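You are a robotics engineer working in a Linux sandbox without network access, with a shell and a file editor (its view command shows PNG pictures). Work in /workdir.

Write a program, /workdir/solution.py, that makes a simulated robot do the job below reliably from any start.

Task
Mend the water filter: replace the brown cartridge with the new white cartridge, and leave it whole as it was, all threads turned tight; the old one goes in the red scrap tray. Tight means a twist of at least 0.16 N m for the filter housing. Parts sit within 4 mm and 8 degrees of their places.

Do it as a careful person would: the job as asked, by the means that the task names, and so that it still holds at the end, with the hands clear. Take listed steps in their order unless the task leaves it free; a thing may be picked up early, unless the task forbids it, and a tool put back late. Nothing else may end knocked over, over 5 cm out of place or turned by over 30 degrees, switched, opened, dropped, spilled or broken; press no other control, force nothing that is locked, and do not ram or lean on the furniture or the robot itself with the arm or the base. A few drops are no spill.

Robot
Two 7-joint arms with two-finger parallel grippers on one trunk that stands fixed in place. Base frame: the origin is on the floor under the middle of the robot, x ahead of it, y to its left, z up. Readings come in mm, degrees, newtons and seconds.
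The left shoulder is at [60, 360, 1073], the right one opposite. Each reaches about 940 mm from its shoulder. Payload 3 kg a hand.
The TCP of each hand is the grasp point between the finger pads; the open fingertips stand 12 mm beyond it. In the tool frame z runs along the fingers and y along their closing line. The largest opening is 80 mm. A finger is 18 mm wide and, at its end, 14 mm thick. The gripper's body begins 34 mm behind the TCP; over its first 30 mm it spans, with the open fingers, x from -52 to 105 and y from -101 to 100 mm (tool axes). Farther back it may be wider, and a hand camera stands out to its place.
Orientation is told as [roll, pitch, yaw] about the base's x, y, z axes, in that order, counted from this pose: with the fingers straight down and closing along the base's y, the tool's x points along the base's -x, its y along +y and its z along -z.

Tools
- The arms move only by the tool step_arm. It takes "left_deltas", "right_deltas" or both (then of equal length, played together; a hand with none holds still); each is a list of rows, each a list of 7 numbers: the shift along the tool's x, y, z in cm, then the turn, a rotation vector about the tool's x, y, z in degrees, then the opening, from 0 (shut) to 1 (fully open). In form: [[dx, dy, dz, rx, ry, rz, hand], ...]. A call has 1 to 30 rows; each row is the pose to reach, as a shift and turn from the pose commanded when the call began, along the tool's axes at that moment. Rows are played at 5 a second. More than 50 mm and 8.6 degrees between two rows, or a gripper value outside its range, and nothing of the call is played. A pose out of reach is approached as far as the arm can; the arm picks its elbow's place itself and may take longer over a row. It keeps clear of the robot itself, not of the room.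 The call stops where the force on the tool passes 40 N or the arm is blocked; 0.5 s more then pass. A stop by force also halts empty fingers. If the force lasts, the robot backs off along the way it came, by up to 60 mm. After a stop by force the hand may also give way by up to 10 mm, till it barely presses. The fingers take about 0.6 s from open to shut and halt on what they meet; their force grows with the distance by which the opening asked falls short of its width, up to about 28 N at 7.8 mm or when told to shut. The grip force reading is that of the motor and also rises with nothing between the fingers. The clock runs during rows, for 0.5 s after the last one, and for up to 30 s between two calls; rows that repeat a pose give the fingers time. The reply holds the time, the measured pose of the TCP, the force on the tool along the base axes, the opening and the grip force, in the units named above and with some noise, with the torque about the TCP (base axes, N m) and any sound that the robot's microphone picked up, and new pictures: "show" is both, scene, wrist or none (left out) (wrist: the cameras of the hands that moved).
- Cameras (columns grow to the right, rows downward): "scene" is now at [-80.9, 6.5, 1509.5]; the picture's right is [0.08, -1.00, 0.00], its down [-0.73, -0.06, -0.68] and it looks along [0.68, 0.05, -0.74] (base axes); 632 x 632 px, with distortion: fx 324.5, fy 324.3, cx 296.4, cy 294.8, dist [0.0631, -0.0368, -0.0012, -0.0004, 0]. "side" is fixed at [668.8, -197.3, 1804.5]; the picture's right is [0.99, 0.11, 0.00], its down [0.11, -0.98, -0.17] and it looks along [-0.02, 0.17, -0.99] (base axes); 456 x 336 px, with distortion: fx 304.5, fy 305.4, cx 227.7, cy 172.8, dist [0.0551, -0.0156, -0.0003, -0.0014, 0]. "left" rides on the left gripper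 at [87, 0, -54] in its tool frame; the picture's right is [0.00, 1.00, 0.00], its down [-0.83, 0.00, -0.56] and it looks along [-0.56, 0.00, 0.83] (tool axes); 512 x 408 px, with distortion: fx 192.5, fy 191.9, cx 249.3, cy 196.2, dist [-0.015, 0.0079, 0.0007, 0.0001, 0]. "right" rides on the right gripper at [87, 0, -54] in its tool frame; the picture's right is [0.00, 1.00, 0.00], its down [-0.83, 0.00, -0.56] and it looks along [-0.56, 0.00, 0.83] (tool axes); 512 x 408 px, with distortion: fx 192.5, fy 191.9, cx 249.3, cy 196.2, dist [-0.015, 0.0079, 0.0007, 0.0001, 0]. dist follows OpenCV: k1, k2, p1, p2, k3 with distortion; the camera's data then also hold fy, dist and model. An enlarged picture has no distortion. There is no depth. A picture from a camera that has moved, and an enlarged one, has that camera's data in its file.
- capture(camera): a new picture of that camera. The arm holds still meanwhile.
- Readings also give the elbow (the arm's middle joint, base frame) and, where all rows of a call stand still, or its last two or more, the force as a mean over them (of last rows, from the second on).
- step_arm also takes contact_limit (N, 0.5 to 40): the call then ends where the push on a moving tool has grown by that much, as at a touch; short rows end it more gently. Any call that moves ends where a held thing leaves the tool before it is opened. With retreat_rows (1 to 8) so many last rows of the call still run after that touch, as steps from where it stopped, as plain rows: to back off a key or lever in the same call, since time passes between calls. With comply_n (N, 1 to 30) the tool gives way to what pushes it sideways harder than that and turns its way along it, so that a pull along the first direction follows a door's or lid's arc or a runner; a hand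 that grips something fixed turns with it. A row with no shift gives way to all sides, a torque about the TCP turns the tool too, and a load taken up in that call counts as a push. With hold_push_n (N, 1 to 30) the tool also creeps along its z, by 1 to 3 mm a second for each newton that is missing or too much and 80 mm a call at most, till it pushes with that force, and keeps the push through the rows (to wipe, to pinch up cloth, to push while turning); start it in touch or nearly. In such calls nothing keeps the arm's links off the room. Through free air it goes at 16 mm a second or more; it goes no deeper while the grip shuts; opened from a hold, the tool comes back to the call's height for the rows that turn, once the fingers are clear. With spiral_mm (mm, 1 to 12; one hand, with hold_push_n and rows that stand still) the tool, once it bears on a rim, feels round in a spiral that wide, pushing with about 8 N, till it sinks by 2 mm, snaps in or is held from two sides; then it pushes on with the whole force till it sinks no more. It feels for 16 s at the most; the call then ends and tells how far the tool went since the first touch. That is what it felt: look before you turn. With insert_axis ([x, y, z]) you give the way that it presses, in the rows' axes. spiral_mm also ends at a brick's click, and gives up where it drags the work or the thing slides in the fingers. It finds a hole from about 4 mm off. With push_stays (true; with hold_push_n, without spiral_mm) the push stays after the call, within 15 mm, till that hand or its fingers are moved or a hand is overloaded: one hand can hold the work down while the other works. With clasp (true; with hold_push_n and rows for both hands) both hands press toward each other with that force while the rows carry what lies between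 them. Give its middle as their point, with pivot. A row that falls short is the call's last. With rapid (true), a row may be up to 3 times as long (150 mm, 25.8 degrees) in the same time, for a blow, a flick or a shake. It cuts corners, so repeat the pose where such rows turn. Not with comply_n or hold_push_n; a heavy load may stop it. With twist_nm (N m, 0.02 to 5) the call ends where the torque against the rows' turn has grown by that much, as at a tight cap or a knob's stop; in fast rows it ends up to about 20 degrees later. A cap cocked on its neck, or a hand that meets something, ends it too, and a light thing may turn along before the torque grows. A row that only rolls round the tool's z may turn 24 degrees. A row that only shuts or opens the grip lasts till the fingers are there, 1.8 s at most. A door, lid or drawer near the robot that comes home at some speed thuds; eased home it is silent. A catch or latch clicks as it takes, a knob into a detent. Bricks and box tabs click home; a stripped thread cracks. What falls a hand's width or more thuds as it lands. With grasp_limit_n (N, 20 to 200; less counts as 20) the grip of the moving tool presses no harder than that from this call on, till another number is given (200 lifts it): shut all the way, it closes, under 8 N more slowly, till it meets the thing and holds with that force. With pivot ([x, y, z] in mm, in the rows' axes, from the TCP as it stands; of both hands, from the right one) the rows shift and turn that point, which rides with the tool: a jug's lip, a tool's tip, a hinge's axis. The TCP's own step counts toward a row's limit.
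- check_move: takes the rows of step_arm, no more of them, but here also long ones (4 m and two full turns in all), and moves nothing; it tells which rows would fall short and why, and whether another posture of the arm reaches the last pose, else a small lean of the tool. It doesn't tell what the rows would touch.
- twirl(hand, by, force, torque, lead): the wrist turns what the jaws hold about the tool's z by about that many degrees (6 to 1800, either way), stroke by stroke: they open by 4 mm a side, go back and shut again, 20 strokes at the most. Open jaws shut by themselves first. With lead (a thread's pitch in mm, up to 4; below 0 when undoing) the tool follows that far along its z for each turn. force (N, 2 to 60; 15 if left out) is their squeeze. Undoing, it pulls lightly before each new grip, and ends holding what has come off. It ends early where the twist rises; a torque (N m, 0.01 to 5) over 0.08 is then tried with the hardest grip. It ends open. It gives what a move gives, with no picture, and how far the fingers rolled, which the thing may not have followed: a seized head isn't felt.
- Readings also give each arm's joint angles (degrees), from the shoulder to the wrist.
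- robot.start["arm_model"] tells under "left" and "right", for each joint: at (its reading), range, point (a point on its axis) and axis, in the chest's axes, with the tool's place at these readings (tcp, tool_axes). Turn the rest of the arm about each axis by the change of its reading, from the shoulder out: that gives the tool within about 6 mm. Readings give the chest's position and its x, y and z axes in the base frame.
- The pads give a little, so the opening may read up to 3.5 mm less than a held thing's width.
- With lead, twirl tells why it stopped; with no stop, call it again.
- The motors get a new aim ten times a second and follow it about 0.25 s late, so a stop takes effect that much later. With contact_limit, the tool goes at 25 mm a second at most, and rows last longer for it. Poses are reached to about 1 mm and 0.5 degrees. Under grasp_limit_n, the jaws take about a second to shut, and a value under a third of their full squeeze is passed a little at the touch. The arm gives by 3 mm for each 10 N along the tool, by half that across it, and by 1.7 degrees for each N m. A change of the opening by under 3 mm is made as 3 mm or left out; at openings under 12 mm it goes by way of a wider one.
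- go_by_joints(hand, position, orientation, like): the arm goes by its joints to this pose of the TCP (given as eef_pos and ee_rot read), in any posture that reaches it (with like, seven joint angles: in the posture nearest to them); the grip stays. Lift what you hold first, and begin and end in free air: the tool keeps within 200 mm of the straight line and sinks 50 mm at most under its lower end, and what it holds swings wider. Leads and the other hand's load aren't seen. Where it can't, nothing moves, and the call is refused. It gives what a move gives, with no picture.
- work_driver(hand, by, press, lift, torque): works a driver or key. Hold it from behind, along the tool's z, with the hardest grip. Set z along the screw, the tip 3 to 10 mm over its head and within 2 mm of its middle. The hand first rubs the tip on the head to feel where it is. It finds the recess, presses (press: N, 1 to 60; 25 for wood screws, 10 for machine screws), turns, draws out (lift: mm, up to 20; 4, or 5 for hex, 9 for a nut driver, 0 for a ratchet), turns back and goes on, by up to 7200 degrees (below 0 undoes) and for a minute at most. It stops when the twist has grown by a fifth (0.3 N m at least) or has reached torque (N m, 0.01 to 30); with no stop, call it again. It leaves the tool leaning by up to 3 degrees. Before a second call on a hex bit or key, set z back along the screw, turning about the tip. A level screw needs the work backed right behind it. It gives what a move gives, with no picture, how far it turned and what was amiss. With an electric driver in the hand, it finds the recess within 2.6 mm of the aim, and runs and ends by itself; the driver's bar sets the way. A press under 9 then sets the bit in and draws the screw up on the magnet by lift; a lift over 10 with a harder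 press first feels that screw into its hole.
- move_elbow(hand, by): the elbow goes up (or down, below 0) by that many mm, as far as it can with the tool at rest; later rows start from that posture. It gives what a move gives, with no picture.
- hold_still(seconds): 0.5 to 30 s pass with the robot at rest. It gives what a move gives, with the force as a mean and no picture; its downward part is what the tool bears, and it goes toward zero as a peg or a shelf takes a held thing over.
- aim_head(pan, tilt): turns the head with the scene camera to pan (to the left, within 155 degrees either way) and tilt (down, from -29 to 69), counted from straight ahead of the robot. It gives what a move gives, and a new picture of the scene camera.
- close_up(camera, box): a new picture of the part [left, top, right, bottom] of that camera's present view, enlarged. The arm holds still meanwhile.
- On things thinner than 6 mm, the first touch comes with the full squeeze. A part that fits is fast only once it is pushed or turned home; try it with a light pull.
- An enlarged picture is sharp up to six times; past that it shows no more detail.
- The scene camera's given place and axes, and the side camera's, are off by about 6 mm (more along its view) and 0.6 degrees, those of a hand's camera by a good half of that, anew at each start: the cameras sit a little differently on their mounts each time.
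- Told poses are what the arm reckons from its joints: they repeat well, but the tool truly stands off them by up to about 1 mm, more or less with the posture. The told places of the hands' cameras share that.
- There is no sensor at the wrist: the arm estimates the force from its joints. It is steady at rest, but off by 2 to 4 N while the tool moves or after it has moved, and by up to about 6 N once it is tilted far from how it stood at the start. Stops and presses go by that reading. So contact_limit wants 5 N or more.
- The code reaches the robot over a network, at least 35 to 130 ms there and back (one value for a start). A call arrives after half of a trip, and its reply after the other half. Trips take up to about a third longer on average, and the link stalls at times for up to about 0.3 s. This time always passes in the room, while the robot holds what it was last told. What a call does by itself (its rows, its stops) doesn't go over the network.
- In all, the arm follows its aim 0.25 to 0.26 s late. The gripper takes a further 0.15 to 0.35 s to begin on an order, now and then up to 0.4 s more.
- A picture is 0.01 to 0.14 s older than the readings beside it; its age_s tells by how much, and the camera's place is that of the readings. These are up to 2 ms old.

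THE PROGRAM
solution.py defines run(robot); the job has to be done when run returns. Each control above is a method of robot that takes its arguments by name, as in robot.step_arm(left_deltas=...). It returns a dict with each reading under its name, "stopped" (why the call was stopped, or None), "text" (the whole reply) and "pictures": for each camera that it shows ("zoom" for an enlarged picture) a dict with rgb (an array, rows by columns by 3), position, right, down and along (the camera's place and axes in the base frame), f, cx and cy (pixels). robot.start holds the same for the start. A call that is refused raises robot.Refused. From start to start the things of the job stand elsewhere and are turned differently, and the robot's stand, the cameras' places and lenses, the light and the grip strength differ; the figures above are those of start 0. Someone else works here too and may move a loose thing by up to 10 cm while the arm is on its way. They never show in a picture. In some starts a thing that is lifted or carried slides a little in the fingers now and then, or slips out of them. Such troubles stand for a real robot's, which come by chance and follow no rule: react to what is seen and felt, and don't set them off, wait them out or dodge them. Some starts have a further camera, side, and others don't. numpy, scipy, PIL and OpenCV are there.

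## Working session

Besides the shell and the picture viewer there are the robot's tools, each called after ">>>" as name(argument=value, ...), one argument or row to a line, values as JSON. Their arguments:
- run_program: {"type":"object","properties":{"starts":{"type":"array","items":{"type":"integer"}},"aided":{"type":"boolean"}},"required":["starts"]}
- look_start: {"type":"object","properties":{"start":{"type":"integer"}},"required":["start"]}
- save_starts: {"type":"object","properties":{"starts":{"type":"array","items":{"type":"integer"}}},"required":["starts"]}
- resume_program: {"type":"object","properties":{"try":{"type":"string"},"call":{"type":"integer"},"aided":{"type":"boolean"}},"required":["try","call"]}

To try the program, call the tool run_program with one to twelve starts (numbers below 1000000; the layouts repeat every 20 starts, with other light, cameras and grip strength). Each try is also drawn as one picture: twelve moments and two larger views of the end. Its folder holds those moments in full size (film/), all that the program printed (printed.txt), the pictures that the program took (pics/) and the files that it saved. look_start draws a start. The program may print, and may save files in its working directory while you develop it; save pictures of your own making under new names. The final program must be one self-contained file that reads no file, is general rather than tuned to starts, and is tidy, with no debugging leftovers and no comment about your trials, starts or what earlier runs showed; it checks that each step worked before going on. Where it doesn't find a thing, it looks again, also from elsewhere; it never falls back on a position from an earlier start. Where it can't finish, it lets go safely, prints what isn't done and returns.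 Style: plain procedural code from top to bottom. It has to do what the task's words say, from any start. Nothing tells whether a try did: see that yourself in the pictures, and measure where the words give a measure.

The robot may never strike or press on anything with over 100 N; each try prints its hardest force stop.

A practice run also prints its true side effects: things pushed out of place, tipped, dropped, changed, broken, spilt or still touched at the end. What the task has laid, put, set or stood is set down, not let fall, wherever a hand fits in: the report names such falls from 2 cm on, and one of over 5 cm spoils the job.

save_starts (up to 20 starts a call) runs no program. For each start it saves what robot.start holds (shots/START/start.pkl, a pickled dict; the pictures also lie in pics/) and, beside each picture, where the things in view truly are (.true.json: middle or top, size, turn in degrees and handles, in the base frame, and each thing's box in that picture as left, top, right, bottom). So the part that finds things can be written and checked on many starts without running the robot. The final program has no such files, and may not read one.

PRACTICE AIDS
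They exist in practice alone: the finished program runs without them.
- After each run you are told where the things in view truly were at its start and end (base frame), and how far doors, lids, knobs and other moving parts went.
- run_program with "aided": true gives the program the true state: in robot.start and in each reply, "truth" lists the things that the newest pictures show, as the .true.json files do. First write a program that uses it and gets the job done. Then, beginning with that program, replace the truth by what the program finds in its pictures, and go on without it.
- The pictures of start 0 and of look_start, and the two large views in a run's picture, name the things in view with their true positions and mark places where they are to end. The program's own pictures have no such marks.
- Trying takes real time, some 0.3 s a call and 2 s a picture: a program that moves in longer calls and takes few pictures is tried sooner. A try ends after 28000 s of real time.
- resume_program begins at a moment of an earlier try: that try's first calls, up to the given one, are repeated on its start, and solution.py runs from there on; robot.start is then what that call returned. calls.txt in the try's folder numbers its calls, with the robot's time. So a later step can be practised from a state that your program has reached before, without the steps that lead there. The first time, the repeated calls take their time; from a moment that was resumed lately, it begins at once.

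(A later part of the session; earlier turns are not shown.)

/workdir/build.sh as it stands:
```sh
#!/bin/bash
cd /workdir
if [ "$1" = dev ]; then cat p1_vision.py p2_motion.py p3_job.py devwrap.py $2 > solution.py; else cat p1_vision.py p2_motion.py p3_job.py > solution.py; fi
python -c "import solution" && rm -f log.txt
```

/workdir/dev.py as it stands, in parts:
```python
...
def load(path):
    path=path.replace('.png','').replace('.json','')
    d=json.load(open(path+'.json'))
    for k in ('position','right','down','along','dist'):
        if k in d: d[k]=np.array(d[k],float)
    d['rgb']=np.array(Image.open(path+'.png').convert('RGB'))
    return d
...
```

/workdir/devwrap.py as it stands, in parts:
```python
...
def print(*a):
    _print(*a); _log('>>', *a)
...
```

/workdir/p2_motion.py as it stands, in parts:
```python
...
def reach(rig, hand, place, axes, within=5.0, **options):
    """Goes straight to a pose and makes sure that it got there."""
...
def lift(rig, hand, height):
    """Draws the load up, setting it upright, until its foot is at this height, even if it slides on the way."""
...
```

>>> run_program(
  starts=[600123,612345,623467,634589,645611,656733,667855,678977,690099,701221,712342,723464],
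  aided=false,
)

```text
start 600123: the program ran to its end; ended at 284 s after 208 calls; force stops 0; side effects: none; picture: runs/034_start600123/film.png
truly, at the start (base frame, mm): water filter base middle [735.0, 8.0, 815.0], turned -93.0 degrees; white cartridge middle [714.0, 278.0, 811.0], turned -103.0 degrees; cartridge stopper middle [729.0, 52.0, 899.0], turned -93.0 degrees; filter housing middle [729.0, 52.0, 852.0], turned -93.0 degrees; brown cartridge middle [729.0, 52.0, 838.0], turned -93.0 degrees; filter scrap top [708.0, -236.0, 754.0], turned -71.0 degrees; red scrap tray middle [708.0, -236.0, 767.0], turned -71.0 degrees; teal tray middle [714.0, 278.0, 756.0], turned -103.0 degrees
truly, at the end (base frame, mm): water filter base middle [736.0, 8.0, 815.0], turned -93.0 degrees; white cartridge middle [730.0, 53.0, 838.0], turned -73.0 degrees; cartridge stopper middle [730.0, 53.0, 899.0], turned -124.0 degrees; filter housing middle [109.0, -141.0, 76.0], turned 133.0 degrees; brown cartridge middle [706.0, -236.0, 811.0], turned -122.0 degrees; filter scrap top [708.0, -236.0, 754.0], turned -71.0 degrees; red scrap tray middle [708.0, -236.0, 767.0], turned -71.0 degrees; teal tray middle [714.0, 278.0, 756.0], turned -103.0 degrees
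Could not put the housing back: the housing slipped out.
Could not put the housing back: the housing is not to be found.
Could not put the housing back: the housing is not to be found.
Could not put the housing back: the housing is not to be found.
Could not put the housing back: the housing is not to be found.
Not done: put the housing back; screw the housing tight.

start 612345: the program ran to its end; ended at 401 s after 311 calls; force stops 0; side effects: none; picture: runs/034_start612345/film.png
truly, at the start (base frame, mm): water filter base middle [669.0, 41.0, 815.0], turned -107.0 degrees; white cartridge middle [683.0, 320.0, 811.0], turned -104.0 degrees; cartridge stopper middle [674.0, 86.0, 899.0], turned -107.0 degrees; filter housing middle [674.0, 86.0, 852.0], turned -107.0 degrees; brown cartridge middle [674.0, 86.0, 838.0], turned -107.0 degrees; filter scrap top [680.0, -213.0, 754.0], turned -99.0 degrees; red scrap tray middle [680.0, -213.0, 767.0], turned -99.0 degrees; water filter leaflet middle [903.0, -161.0, 883.0], turned -95.0 degrees
truly, at the end (base frame, mm): water filter base middle [670.0, 42.0, 815.0], turned -108.0 degrees; white cartridge middle [676.0, 86.0, 838.0], turned -91.0 degrees; cartridge stopper middle [676.0, 86.0, 899.0], turned -115.0 degrees; filter housing middle [676.0, 87.0, 852.0], turned 6.0 degrees; brown cartridge middle [676.0, -212.0, 811.0], turned -121.0 degrees; filter scrap top [680.0, -213.0, 754.0], turned -99.0 degrees; teal tray middle [683.0, 320.0, 756.0], turned -104.0 degrees; red scrap tray middle [680.0, -213.0, 767.0], turned -99.0 degrees
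Could not take the housing off: the housing slipped out.
Could not set the new cartridge on the filter: the new cartridge slipped out.
Could not set the new cartridge on the filter: the new cartridge slipped out.
The housing is tight, at a twist of about 0.36 N m.
The filter is mended.

start 623467: the program ran to its end; ended at 339 s after 271 calls; force stops 0; side effects: none; picture: runs/034_start623467/film.png
truly, at the start (base frame, mm): water filter base middle [633.0, 104.0, 815.0], turned -74.0 degrees; white cartridge middle [635.0, 355.0, 811.0], turned -74.0 degrees; cartridge stopper middle [612.0, 144.0, 899.0], turned -74.0 degrees; filter housing middle [612.0, 144.0, 852.0], turned -74.0 degrees; brown cartridge middle [612.0, 144.0, 838.0], turned -74.0 degrees; filter scrap top [610.0, -193.0, 754.0], turned -76.0 degrees; red scrap tray middle [610.0, -193.0, 767.0], turned -76.0 degrees; water filter leaflet middle [897.0, -103.0, 883.0], turned -81.0 degrees; teal tray middle [635.0, 355.0, 756.0], turned -74.0 degrees
truly, at the end (base frame, mm): water filter base middle [632.0, 102.0, 815.0], turned -78.0 degrees; white cartridge middle [615.0, 144.0, 838.0], turned -77.0 degrees; cartridge stopper middle [615.0, 144.0, 899.0], turned -48.0 degrees; filter housing middle [614.0, 144.0, 852.0], turned 16.0 degrees; brown cartridge middle [608.0, -193.0, 811.0], turned -44.0 degrees; filter scrap top [611.0, -192.0, 754.0], turned -76.0 degrees; red scrap tray middle [611.0, -192.0, 767.0], turned -76.0 degrees; teal tray middle [635.0, 355.0, 756.0], turned -74.0 degrees
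The housing is tight, at a twist of about 0.79 N m.
The filter is mended.

start 634589: the program ran to its end; ended at 346 s after 271 calls; force stops 0; side effects: none; picture: runs/034_start634589/film.png
truly, at the start (base frame, mm): water filter base middle [669.0, 36.0, 815.0], turned -50.0 degrees; white cartridge middle [655.0, 330.0, 811.0], turned -102.0 degrees; cartridge stopper middle [633.0, 65.0, 899.0], turned -50.0 degrees; filter housing middle [633.0, 65.0, 852.0], turned -50.0 degrees; brown cartridge middle [633.0, 65.0, 838.0], turned -50.0 degrees; filter scrap top [667.0, -205.0, 754.0], turned -92.0 degrees; teal tray middle [655.0, 330.0, 756.0], turned -102.0 degrees; red scrap tray middle [667.0, -205.0, 767.0], turned -92.0 degrees; water filter leaflet middle [954.0, -177.0, 883.0], turned -84.0 degrees
truly, at the end (base frame, mm): water filter base middle [668.0, 36.0, 815.0], turned -51.0 degrees; white cartridge middle [634.0, 66.0, 838.0], turned -104.0 degrees; cartridge stopper middle [634.0, 66.0, 899.0], turned -52.0 degrees; filter housing middle [634.0, 66.0, 852.0], turned 42.0 degrees; brown cartridge middle [667.0, -206.0, 811.0], turned -50.0 degrees; filter scrap top [668.0, -205.0, 754.0], turned -92.0 degrees; teal tray middle [655.0, 330.0, 756.0], turned -102.0 degrees; red scrap tray middle [668.0, -205.0, 767.0], turned -92.0 degrees
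The housing is tight, at a twist of about 0.57 N m.
The filter is mended.

start 645611: the program ran to its end; ended at 271 s after 174 calls; force stops 3, the hardest at 56 N; side effects: filter spent was dropped, not set down; picture: runs/034_start645611/film.png
truly, at the start (base frame, mm): water filter base middle [704.0, -35.0, 815.0], turned -113.0 degrees; white cartridge middle [713.0, 206.0, 811.0], turned -90.0 degrees; cartridge stopper middle [714.0, 10.0, 899.0], turned -113.0 degrees; filter housing middle [714.0, 10.0, 852.0], turned -113.0 degrees; brown cartridge middle [714.0, 10.0, 838.0], turned -113.0 degrees; filter scrap top [702.0, -302.0, 754.0], turned -79.0 degrees; teal tray middle [713.0, 206.0, 756.0], turned -90.0 degrees
truly, at the end (base frame, mm): water filter base middle [704.0, -34.0, 815.0], turned -113.0 degrees; white cartridge middle [713.0, 206.0, 811.0], turned -90.0 degrees; cartridge stopper middle [713.0, 206.0, 872.0], turned -128.0 degrees; filter housing middle [632.0, 361.0, 820.0], turned -15.0 degrees; brown cartridge middle [680.0, -171.0, 787.0], turned -4.0 degrees; filter scrap top [702.0, -308.0, 754.0], turned -79.0 degrees; red scrap tray middle [702.0, -308.0, 767.0], turned -79.0 degrees; teal tray middle [713.0, 206.0, 756.0], turned -90.0 degrees
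Could not put the old cartridge in the red tray: the old cartridge slipped out.
Could not put the old cartridge in the red tray: the old cartridge slipped out.
Could not put the old cartridge in the red tray: the right hand met something.
Could not put the old cartridge in the red tray: the right hand met something.
Could not put the old cartridge in the red tray: the right hand met something.
Not done: put the old cartridge in the red tray; set the new cartridge on the filter; put the housing back; screw the housing tight.

start 656733: the program ran to its end; ended at 357 s after 264 calls; force stops 0; side effects: none; picture: runs/034_start656733/film.png
truly, at the start (base frame, mm): water filter base middle [641.0, 48.0, 815.0], turned -90.0 degrees; white cartridge middle [722.0, 331.0, 811.0], turned -69.0 degrees; cartridge stopper middle [632.0, 93.0, 899.0], turned -90.0 degrees; filter housing middle [632.0, 93.0, 852.0], turned -90.0 degrees; brown cartridge middle [632.0, 93.0, 838.0], turned -90.0 degrees; filter scrap top [652.0, -182.0, 754.0], turned -91.0 degrees; red scrap tray middle [652.0, -182.0, 767.0], turned -91.0 degrees; water filter leaflet middle [914.0, -146.0, 883.0], turned -109.0 degrees; teal tray middle [722.0, 331.0, 756.0], turned -69.0 degrees
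truly, at the end (base frame, mm): water filter base middle [641.0, 49.0, 815.0], turned -90.0 degrees; white cartridge middle [633.0, 94.0, 838.0], turned -54.0 degrees; cartridge stopper middle [633.0, 94.0, 899.0], turned -59.0 degrees; filter housing middle [633.0, 93.0, 852.0], turned 7.0 degrees; brown cartridge middle [654.0, -182.0, 811.0], turned -120.0 degrees; filter scrap top [652.0, -182.0, 754.0], turned -91.0 degrees; red scrap tray middle [652.0, -182.0, 767.0], turned -91.0 degrees; teal tray middle [722.0, 331.0, 756.0], turned -69.0 degrees
The housing is tight, at a twist of about 0.48 N m.
The filter is mended.

start 667855: the program ran to its end; ended at 351 s after 267 calls; force stops 0; side effects: none; picture: runs/034_start667855/film.png
truly, at the start (base frame, mm): water filter base middle [568.0, 51.0, 815.0], turned -58.0 degrees; white cartridge middle [615.0, 300.0, 811.0], turned -108.0 degrees; cartridge stopper middle [537.0, 85.0, 899.0], turned -58.0 degrees; filter housing middle [537.0, 85.0, 852.0], turned -58.0 degrees; brown cartridge middle [537.0, 85.0, 838.0], turned -58.0 degrees; filter scrap top [617.0, -221.0, 754.0], turned -70.0 degrees; teal tray middle [615.0, 300.0, 756.0], turned -108.0 degrees; red scrap tray middle [617.0, -221.0, 767.0], turned -70.0 degrees; water filter leaflet middle [821.0, -179.0, 883.0], turned -88.0 degrees
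truly, at the end (base frame, mm): water filter base middle [568.0, 53.0, 815.0], turned -58.0 degrees; white cartridge middle [537.0, 87.0, 838.0], turned -108.0 degrees; cartridge stopper middle [537.0, 86.0, 899.0], turned -58.0 degrees; filter housing middle [537.0, 86.0, 852.0], turned 38.0 degrees; brown cartridge middle [615.0, -220.0, 811.0], turned -58.0 degrees; filter scrap top [618.0, -221.0, 754.0], turned -70.0 degrees; red scrap tray middle [618.0, -221.0, 767.0], turned -70.0 degrees; teal tray middle [615.0, 300.0, 756.0], turned -108.0 degrees; water filter leaflet middle [821.0, -179.0, 883.0], turned -88.0 degrees
The housing is tight, at a twist of about 0.52 N m.
The filter is mended.

start 678977: the program ran to its end; ended at 340 s after 261 calls; force stops 0; side effects: none; picture: runs/034_start678977/film.png
truly, at the start (base frame, mm): water filter base middle [724.0, 2.0, 815.0], turned -107.0 degrees; white cartridge middle [720.0, 287.0, 811.0], turned -127.0 degrees; cartridge stopper middle [729.0, 47.0, 899.0], turned -107.0 degrees; filter housing middle [729.0, 47.0, 852.0], turned -107.0 degrees; brown cartridge middle [729.0, 47.0, 838.0], turned -107.0 degrees; filter scrap top [690.0, -279.0, 754.0], turned -107.0 degrees; red scrap tray middle [690.0, -279.0, 767.0], turned -107.0 degrees; water filter leaflet middle [962.0, -186.0, 883.0], turned -93.0 degrees; teal tray middle [720.0, 287.0, 756.0], turned -127.0 degrees
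truly, at the end (base frame, mm): water filter base middle [723.0, 3.0, 815.0], turned -109.0 degrees; white cartridge middle [730.0, 47.0, 838.0], turned -98.0 degrees; cartridge stopper middle [730.0, 47.0, 899.0], turned -123.0 degrees; filter housing middle [729.0, 48.0, 852.0], turned -13.0 degrees; brown cartridge middle [689.0, -278.0, 811.0], turned -122.0 degrees; filter scrap top [691.0, -279.0, 754.0], turned -107.0 degrees; red scrap tray middle [691.0, -279.0, 767.0], turned -107.0 degrees; teal tray middle [720.0, 287.0, 756.0], turned -127.0 degrees
The housing is tight, at a twist of about 0.60 N m.
The filter is mended.

start 690099: the program ran to its end; ended at 349 s after 259 calls; force stops 0; side effects: none; picture: runs/034_start690099/film.png
truly, at the start (base frame, mm): water filter base middle [673.0, 75.0, 815.0], turned -106.0 degrees; white cartridge middle [676.0, 326.0, 811.0], turned -108.0 degrees; cartridge stopper middle [677.0, 120.0, 899.0], turned -106.0 degrees; filter housing middle [677.0, 120.0, 852.0], turned -106.0 degrees; brown cartridge middle [677.0, 120.0, 838.0], turned -106.0 degrees; filter scrap top [657.0, -218.0, 754.0], turned -90.0 degrees; red scrap tray middle [657.0, -218.0, 767.0], turned -90.0 degrees; teal tray middle [676.0, 326.0, 756.0], turned -108.0 degrees
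truly, at the end (base frame, mm): water filter base middle [673.0, 75.0, 815.0], turned -106.0 degrees; white cartridge middle [677.0, 119.0, 838.0], turned -93.0 degrees; cartridge stopper middle [678.0, 119.0, 899.0], turned -91.0 degrees; filter housing middle [678.0, 120.0, 852.0], turned -9.0 degrees; brown cartridge middle [654.0, -217.0, 811.0], turned -120.0 degrees; filter scrap top [657.0, -218.0, 754.0], turned -90.0 degrees; red scrap tray middle [657.0, -218.0, 767.0], turned -90.0 degrees; teal tray middle [676.0, 326.0, 756.0], turned -108.0 degrees
The housing is tight, at a twist of about 0.41 N m.
The filter is mended.

start 701221: the program ran to its end; ended at 370 s after 282 calls; force stops 0; side effects: none; picture: runs/034_start701221/film.png
truly, at the start (base frame, mm): water filter base middle [734.0, -31.0, 815.0], turned -98.0 degrees; white cartridge middle [754.0, 229.0, 811.0], turned -80.0 degrees; cartridge stopper middle [732.0, 14.0, 899.0], turned -98.0 degrees; filter housing middle [732.0, 14.0, 852.0], turned -98.0 degrees; brown cartridge middle [732.0, 14.0, 838.0], turned -98.0 degrees; filter scrap top [724.0, -345.0, 754.0], turned -106.0 degrees; teal tray middle [754.0, 229.0, 756.0], turned -80.0 degrees; red scrap tray middle [724.0, -345.0, 767.0], turned -106.0 degrees
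truly, at the end (base frame, mm): water filter base middle [735.0, -30.0, 815.0], turned -98.0 degrees; white cartridge middle [732.0, 16.0, 838.0], turned -64.0 degrees; cartridge stopper middle [733.0, 16.0, 899.0], turned -129.0 degrees; filter housing middle [733.0, 15.0, 852.0], turned 20.0 degrees; brown cartridge middle [721.0, -346.0, 811.0], turned -114.0 degrees; filter scrap top [724.0, -345.0, 754.0], turned -106.0 degrees; red scrap tray middle [724.0, -345.0, 767.0], turned -106.0 degrees; teal tray middle [754.0, 229.0, 756.0], turned -80.0 degrees
Could not take the housing off: the housing slipped out.
The housing is tight, at a twist of about 0.87 N m.
The filter is mended.

start 712342: the program ran to its end; ended at 342 s after 266 calls; force stops 0; side effects: none; picture: runs/034_start712342/film.png
truly, at the start (base frame, mm): water filter base middle [676.0, -76.0, 815.0], turned -156.0 degrees; white cartridge middle [696.0, 169.0, 811.0], turned -78.0 degrees; cartridge stopper middle [713.0, -50.0, 899.0], turned -156.0 degrees; filter housing middle [713.0, -50.0, 852.0], turned -156.0 degrees; brown cartridge middle [713.0, -50.0, 838.0], turned -156.0 degrees; filter scrap top [671.0, -323.0, 754.0], turned -66.0 degrees; red scrap tray middle [671.0, -323.0, 767.0], turned -66.0 degrees; teal tray middle [696.0, 169.0, 756.0], turned -78.0 degrees
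truly, at the end (base frame, mm): water filter base middle [676.0, -74.0, 815.0], turned -156.0 degrees; white cartridge middle [714.0, -47.0, 838.0], turned -62.0 degrees; cartridge stopper middle [714.0, -47.0, 899.0], turned -156.0 degrees; filter housing middle [713.0, -48.0, 852.0], turned -68.0 degrees; brown cartridge middle [670.0, -323.0, 811.0], turned -155.0 degrees; filter scrap top [671.0, -323.0, 754.0], turned -66.0 degrees; red scrap tray middle [671.0, -323.0, 767.0], turned -66.0 degrees; teal tray middle [696.0, 169.0, 756.0], turned -78.0 degrees
The housing is tight, at a twist of about 0.56 N m.
The filter is mended.

start 723464: the program ran to its end; ended at 343 s after 261 calls; force stops 0; side effects: none; picture: runs/034_start723464/film.png
truly, at the start (base frame, mm): water filter base middle [545.0, -48.0, 815.0], turned -76.0 degrees; white cartridge middle [578.0, 259.0, 811.0], turned -63.0 degrees; cartridge stopper middle [526.0, -7.0, 899.0], turned -76.0 degrees; filter housing middle [526.0, -7.0, 852.0], turned -76.0 degrees; brown cartridge middle [526.0, -7.0, 838.0], turned -76.0 degrees; filter scrap top [561.0, -287.0, 754.0], turned -82.0 degrees; red scrap tray middle [561.0, -287.0, 767.0], turned -82.0 degrees; teal tray middle [578.0, 259.0, 756.0], turned -63.0 degrees; water filter leaflet middle [812.0, -187.0, 883.0], turned -86.0 degrees
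truly, at the end (base frame, mm): water filter base middle [542.0, -48.0, 815.0], turned -79.0 degrees; white cartridge middle [526.0, -6.0, 838.0], turned -65.0 degrees; cartridge stopper middle [525.0, -6.0, 899.0], turned -63.0 degrees; filter housing middle [526.0, -6.0, 852.0], turned 17.0 degrees; brown cartridge middle [559.0, -288.0, 811.0], turned -61.0 degrees; filter scrap top [562.0, -287.0, 754.0], turned -82.0 degrees; teal tray middle [578.0, 259.0, 756.0], turned -63.0 degrees; red scrap tray middle [562.0, -287.0, 767.0], turned -82.0 degrees
The housing is tight, at a twist of about 0.91 N m.
The filter is mended.
```

```bash
cd /workdir
python - <<'E'
import json,glob
for r,lo,hi in (('034_start600123',150,185),('034_start645611',108,150)):
    calls=[l.split() for l in open(f'/workdir/runs/{r}/calls.txt')]
    files=[f for f in sorted(glob.glob(f'/workdir/runs/{r}/pics/*.json')) if '/000_' not in f]
    pm=dict(zip([int(c[0]) for c in calls if c[-1] in ('close_up','capture','aim_head')],files))
    print(r)
    for c in calls[lo:hi]:
        n=int(c[0])
        if n in pm: print('\n ',n,c[1],pm[n].split('/')[-1][:-5],[round(v) for v in json.load(open(pm[n]))['position']],end=' | ')
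        else: print(c[1]+('' if c[-1]=='step_arm' else c[-1]),end=' ')
    print()
E
```

```text
034_start600123
203.3 204.0 206.2 208.5 209.9 211.2 212.0 
  158 212.0 185_zoom [642, 52, 1000] | 214.3 
  160 214.4 188_zoom [539, 152, 995] | 215.8 216.6 217.3 218.1 220.6 221.4 223.4 225.2 226.9 228.1 229.0 
  172 229.1 201_zoom [539, 153, 1084] | 232.3 
  174 232.4 203_zoom [625, 239, 1084] | 233.6move_elbow 236.5 
  177 236.6 206_zoom [-79, 0, 1513] | 240.5 
  179 240.5 209_zoom [539, 151, 1084] | 241.6 
  181 241.6 211_zoom [539, 153, 1084] | 245.0 
  183 245.0 213_zoom [626, 238, 1084] | 246.2move_elbow 249.2 
034_start645611

  109 147.8 132_zoom [626, 8, 1001] | 149.3 
  111 149.3 134_zoom [623, 11, 997] | 151.5 
  113 151.6 136_zoom [665, -65, 997] | 155.3 
  115 155.4 138_zoom [666, 85, 998] | 158.1 
  117 158.2 141_zoom [627, 8, 999] | 160.2 161.0 163.6 164.3 165.1 167.2 169.0 171.2 171.9 173.1 173.8 
  129 173.9 154_zoom [627, 8, 1083] | 175.7 
  131 175.8 156_zoom [630, -14, 1000] | 177.9 178.7 179.5 180.2 182.8 183.6 185.7 187.9 
  140 187.9 167_zoom [630, -13, 1041] | 189.3 
  142 189.4 169_zoom [631, -12, 1082] | 
  143 189.6 170_right [631, -12, 1082] | 190.8 192.4 193.2 193.9 194.9 
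  149 195.0 176_zoom [623, -71, 1102] | 198.4 
```

View /workdir/runs/034_start645611/film.png

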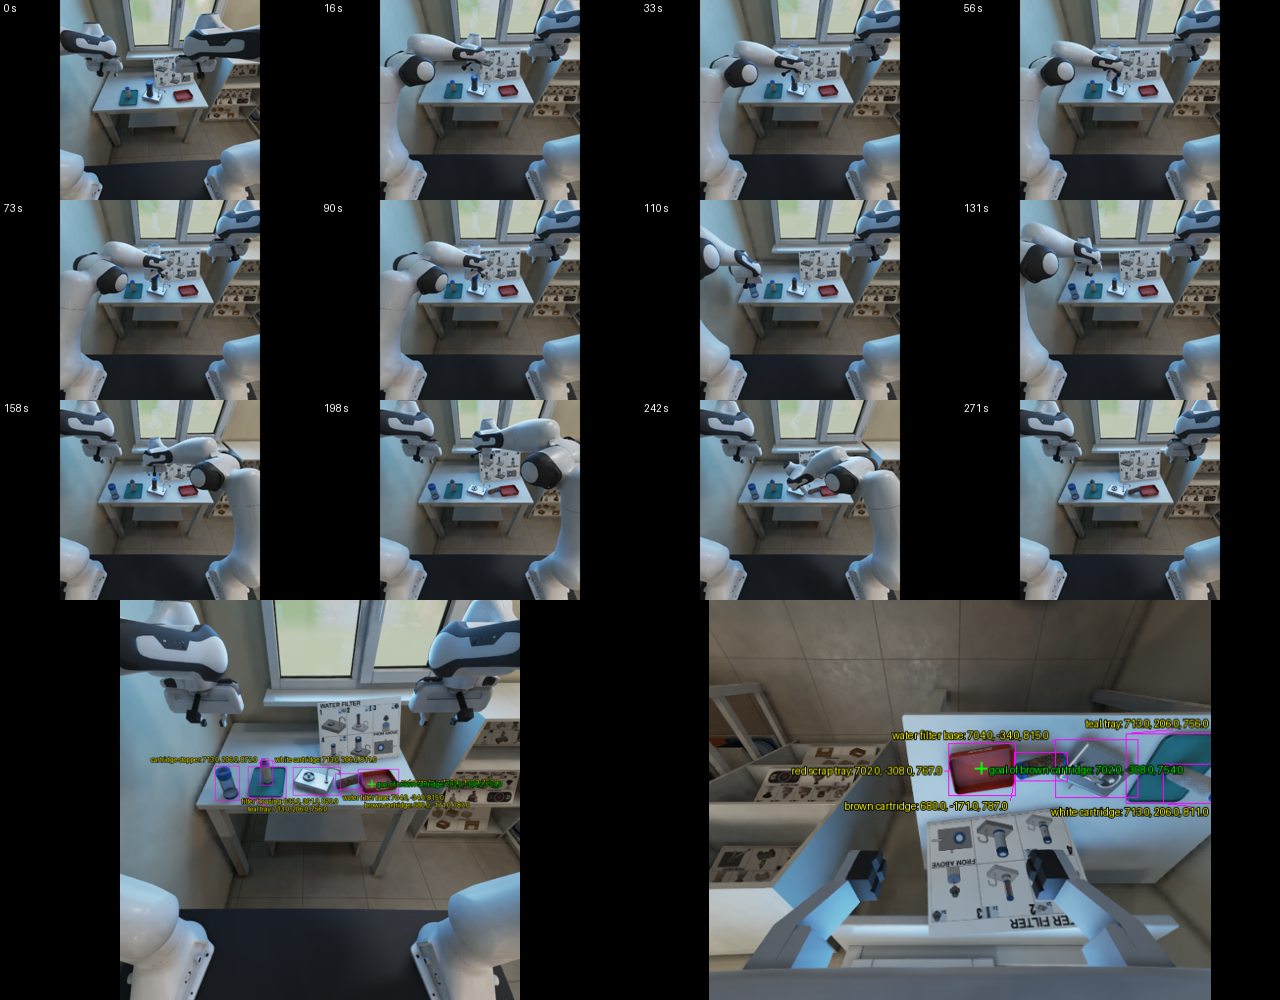

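```bash
cd /workdir && python - <<'E'
from PIL import Image, ImageDraw
fs=[('645611',f) for f in ['154_zoom','156_zoom','167_zoom','169_zoom','176_zoom']]+[('600123',f) for f in ['188_zoom','201_zoom','206_zoom']]
W=Image.new('RGB',(1400,640))
for k,(r,f) in enumerate(fs):
    i=Image.open(f'/workdir/runs/034_start{r}/pics/{f}.png').convert('RGB'); i.thumbnail((350,320)); ImageDraw.Draw(i).text((3,3),r+' '+f,fill=(255,255,0)); W.paste(i,((k%4)*350,(k//4)*320))
W.save('/tmp/m.png')
E
grep -h " hold " runs/01[4-9]_*/log.txt runs/02[0-5]_*/log.txt runs/03[01]_*/log.txt | python -c "
import sys,re
D={'HOUSING':-24,'CARTRIDGE':-28,'PLUGGED':-12,'STOPPER':-1.5}
for l in sys.stdin:
    m=re.search(r'hold (\w+) top \[([^\]]*)\] tilt \[([^\]]*)\] share ([\d.]+)',l)
    z=float(m[2].split()[2])
    if z-D[m[1]]>4.5: print(m[1],m[2],'|',m[3],m[4],end='; ')
"
```

```text
CARTRIDGE 0.8 0.1 1.6 | 0.4 0.2 0.53; CARTRIDGE  0.8 -0.5 10.  | -0.2  0.2 0.88; CARTRIDGE  0.7 -0.5 10.6 | 0.2 0.2 0.93; CARTRIDGE  0.8 -0.6 10.4 | -0.1  0.2 0.85; CARTRIDGE   0.   -0.9 -23.3 | -0.2 -0.1 0.78; CARTRIDGE  -0.3   0.2 -23.2 | -0.7  0.  0.81; CARTRIDGE   0.1  -0.5 -22.5 | 0.5 0.  0.85; CARTRIDGE  -0.   -0.1 -22.4 |  0.1 -0.  0.85; CARTRIDGE   0.5   0.4 -23.2 | 0.6 0.1 0.86; CARTRIDGE   0.2   0.6 -23.  | -0.1  0.1 0.84; CARTRIDGE  -0.7  -0.1 -23.3 | -0.1  0.  0.75; CARTRIDGE   0.3  -0.8 -23.2 | 0.4 0.2 0.93; CARTRIDGE   0.2  -0.7 -22.4 | 0.1 0.2 0.94; CARTRIDGE  -0.1   0.1 -23.2 | -0.4  0.4 0.73; CARTRIDGE   0.2   0.4 -23.  | 0.4 0.  0.92; CARTRIDGE  -0.2   0.5 -22.7 | -0.5  0.  0.84; CARTRIDGE  0.1 -1.2  5.2 | -0.3 -0.3 0.87; CARTRIDGE  0.1 -0.6  5.4 | -0.  -0.3 0.88; CARTRIDGE  0.1 -0.8  5.6 |  0.3 -0.3 0.81; CARTRIDGE   0.1   0.3 -22.9 |  0.  -0.1 0.83; CARTRIDGE   0.2  -0.1 -23.2 | 0.1 0.2 0.76; CARTRIDGE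   0.    0.2 -23.  | -0.3  0.2 0.83; CARTRIDGE   0.3  -1.3 -23.4 | 0. 0. 0.84; CARTRIDGE   0.3  -0.4 -22.8 |  0.4 -0.  0.92; CARTRIDGE   0.5   0.2 -22.6 |  0.1 -0.  0.88; CARTRIDGE   0.4  -0.2 -22.3 | -0.2 -0.  0.84; CARTRIDGE   0.5  -0.5 -22.9 | 0.2 0.  0.96; CARTRIDGE   0.4  -0.4 -21.9 | -0.1  0.  0.81; CARTRIDGE   0.5   0.2 -22.  |  0.8 -0.1 0.93; CARTRIDGE   0.3   0.1 -21.7 |  0.2 -0.1 0.90; CARTRIDGE  -4.8  -0.9 -18.2 |  1.4 -0.2 0.83; CARTRIDGE  0.1  0.5 -4.6 | -0.2  0.1 0.71; CARTRIDGE  0.1  0.3 -4.8 | 0.2 0.1 0.67; CARTRIDGE  0.1  0.1 -4.5 | -0.2  0.1 0.70; CARTRIDGE -0.  -0.6  4.  | -0.6  0.1 0.75; CARTRIDGE -0.1 -0.2  3.6 | 0.3 0.1 0.72; CARTRIDGE -0.1 -0.2  4.9 | 0.6 0.1 0.61; CARTRIDGE  -4.6  -0.1 -17.8 |  0.6 -0.3 0.85; CARTRIDGE 0.3 0.2 5.4 | -0.5  0.1 0.70; CARTRIDGE 0.1 0.6 5.4 | 1.  0.1 0.76; CARTRIDGE 0.2 0.4 5.7 | 0.  0.1 0.74; CARTRIDGE -0.1  0.1  2.7 |  0.5 -0.1 0.88; CARTRIDGE -0.1  0.4  2.8 |  0.1 -0.1 0.90; CARTRIDGE -0.1 -0.2  2.9 |  0.1 -0.1 0.86; 
```

View /tmp/m.png

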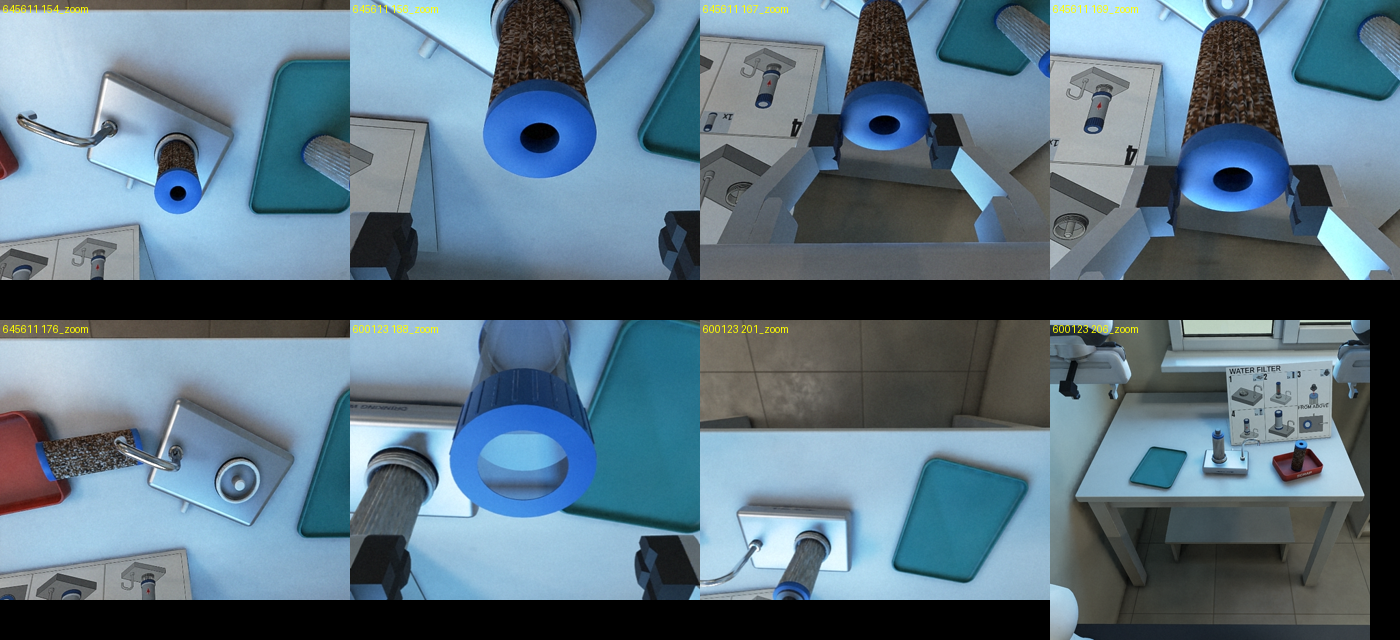

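```bash
cd /workdir
cat > solution.py <<'E'
def run(robot):
    s = robot.start
    print(s['time'], s['stopped'], s['left_eef_pos'], s['left_finger_gap'], [l for l in s['text'].split('\n') if 'sound' in l])
    for i in range(5):
        r = robot.capture(camera='left')
        print(r['time'], [(t['centre'], t['tilt']) for t in r['truth'] if t['name'] == 'filter housing'])
        if i: robot.hold_still(seconds=0.5)
E
```

```text
(no output)
```

>>> resume_program(
  try="034_start600123",
  call=168,
  aided=true,
)

```text
start 600123: the program crashed; ended at 225 s after 1 calls; force stops 0; side effects: none; picture: runs/035_start600123/film.png
truly, at the start (base frame, mm): water filter base middle [735.0, 8.0, 815.0], turned -93.0 degrees; white cartridge middle [714.0, 278.0, 811.0], turned -103.0 degrees; cartridge stopper middle [729.0, 52.0, 899.0], turned -93.0 degrees; filter housing middle [729.0, 52.0, 852.0], turned -93.0 degrees; brown cartridge middle [729.0, 52.0, 838.0], turned -93.0 degrees; filter scrap top [708.0, -236.0, 754.0], turned -71.0 degrees; red scrap tray middle [708.0, -236.0, 767.0], turned -71.0 degrees; teal tray middle [714.0, 278.0, 756.0], turned -103.0 degrees
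truly, at the end (base frame, mm): water filter base middle [736.0, 8.0, 815.0], turned -93.0 degrees; white cartridge middle [730.0, 53.0, 838.0], turned -73.0 degrees; cartridge stopper middle [730.0, 53.0, 899.0], turned -124.0 degrees; filter housing middle [566.0, 17.0, 782.0], turned -171.0 degrees; brown cartridge middle [706.0, -236.0, 811.0], turned -122.0 degrees; filter scrap top [708.0, -236.0, 754.0], turned -71.0 degrees; teal tray middle [714.0, 278.0, 756.0], turned -103.0 degrees; red scrap tray middle [708.0, -236.0, 767.0], turned -71.0 degrees
225.2 stopped in row 5 (left hand): the held thing left the tool; the commanded pose is now the measured one [625.9, 151.9, 927.1] 42.8 []
Traceback (most recent call last):
  File "solution.py", line 6, in run
    print(r['time'], [(t['centre'], t['tilt']) for t in r['truth'] if t['name'] == 'filter housing'])
          ~^^^^^^^^
KeyError: 'time'
```

```bash
cd /workdir
cat > solution.py <<'E'
def run(robot):
    s = robot.start
    print(s['time'], s['left_eef_pos'], s['left_ee_rot'], s['left_finger_gap'], s['left_contact_force'])
    def show():
        r = robot.capture(camera='left')
        print([(t['centre'], t['tilt']) for t in r['truth'] if t['name'] == 'filter housing'])
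    show()
    r = robot.step_arm(left_deltas=[[0, 0, -1.5 * i, 0, 0, 0, 0] for i in range(1, 5)], show='wrist')
    print(r['time'], r['stopped'], r['left_eef_pos'], r['left_finger_gap'], [(t['centre'], t['tilt']) for t in r['truth'] if t['name'] == 'filter housing'])
    for i in range(3):
        show()
E
```

```text
(no output)
```

>>> resume_program(
  try="034_start600123",
  call=167,
  aided=true,
)

```text
start 600123: the program ran to its end; ended at 225 s after 5 calls; force stops 0; side effects: none; picture: runs/036_start600123/film.png
truly, at the start (base frame, mm): water filter base middle [735.0, 8.0, 815.0], turned -93.0 degrees; white cartridge middle [714.0, 278.0, 811.0], turned -103.0 degrees; cartridge stopper middle [729.0, 52.0, 899.0], turned -93.0 degrees; filter housing middle [729.0, 52.0, 852.0], turned -93.0 degrees; brown cartridge middle [729.0, 52.0, 838.0], turned -93.0 degrees; filter scrap top [708.0, -236.0, 754.0], turned -71.0 degrees; red scrap tray middle [708.0, -236.0, 767.0], turned -71.0 degrees; teal tray middle [714.0, 278.0, 756.0], turned -103.0 degrees
truly, at the end (base frame, mm): water filter base middle [736.0, 8.0, 815.0], turned -93.0 degrees; white cartridge middle [730.0, 53.0, 838.0], turned -73.0 degrees; cartridge stopper middle [730.0, 53.0, 899.0], turned -124.0 degrees; filter housing middle [627.0, 161.0, 825.0], turned 6.0 degrees; brown cartridge middle [706.0, -236.0, 811.0], turned -122.0 degrees; filter scrap top [708.0, -236.0, 754.0], turned -71.0 degrees; teal tray middle [714.0, 278.0, 756.0], turned -103.0 degrees; red scrap tray middle [708.0, -236.0, 767.0], turned -71.0 degrees
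223.4 [626.5, 152.3, 866.8] [0.1, 0.3, -0.2] 55.9 [-0.9, -0.4, 1.4]
[([626.0, 152.0, 821.0], 0)]
225.1 stopped in row 4 (left hand): the held thing left the tool; the commanded pose is now the measured one [625.9, 151.7, 927.3] 45.8 [([624.0, 131.0, 827.0], 15)]
[([624.0, 137.0, 826.0], 11)]
[([625.0, 147.0, 823.0], 3)]
[([626.0, 158.0, 824.0], 6)]
```

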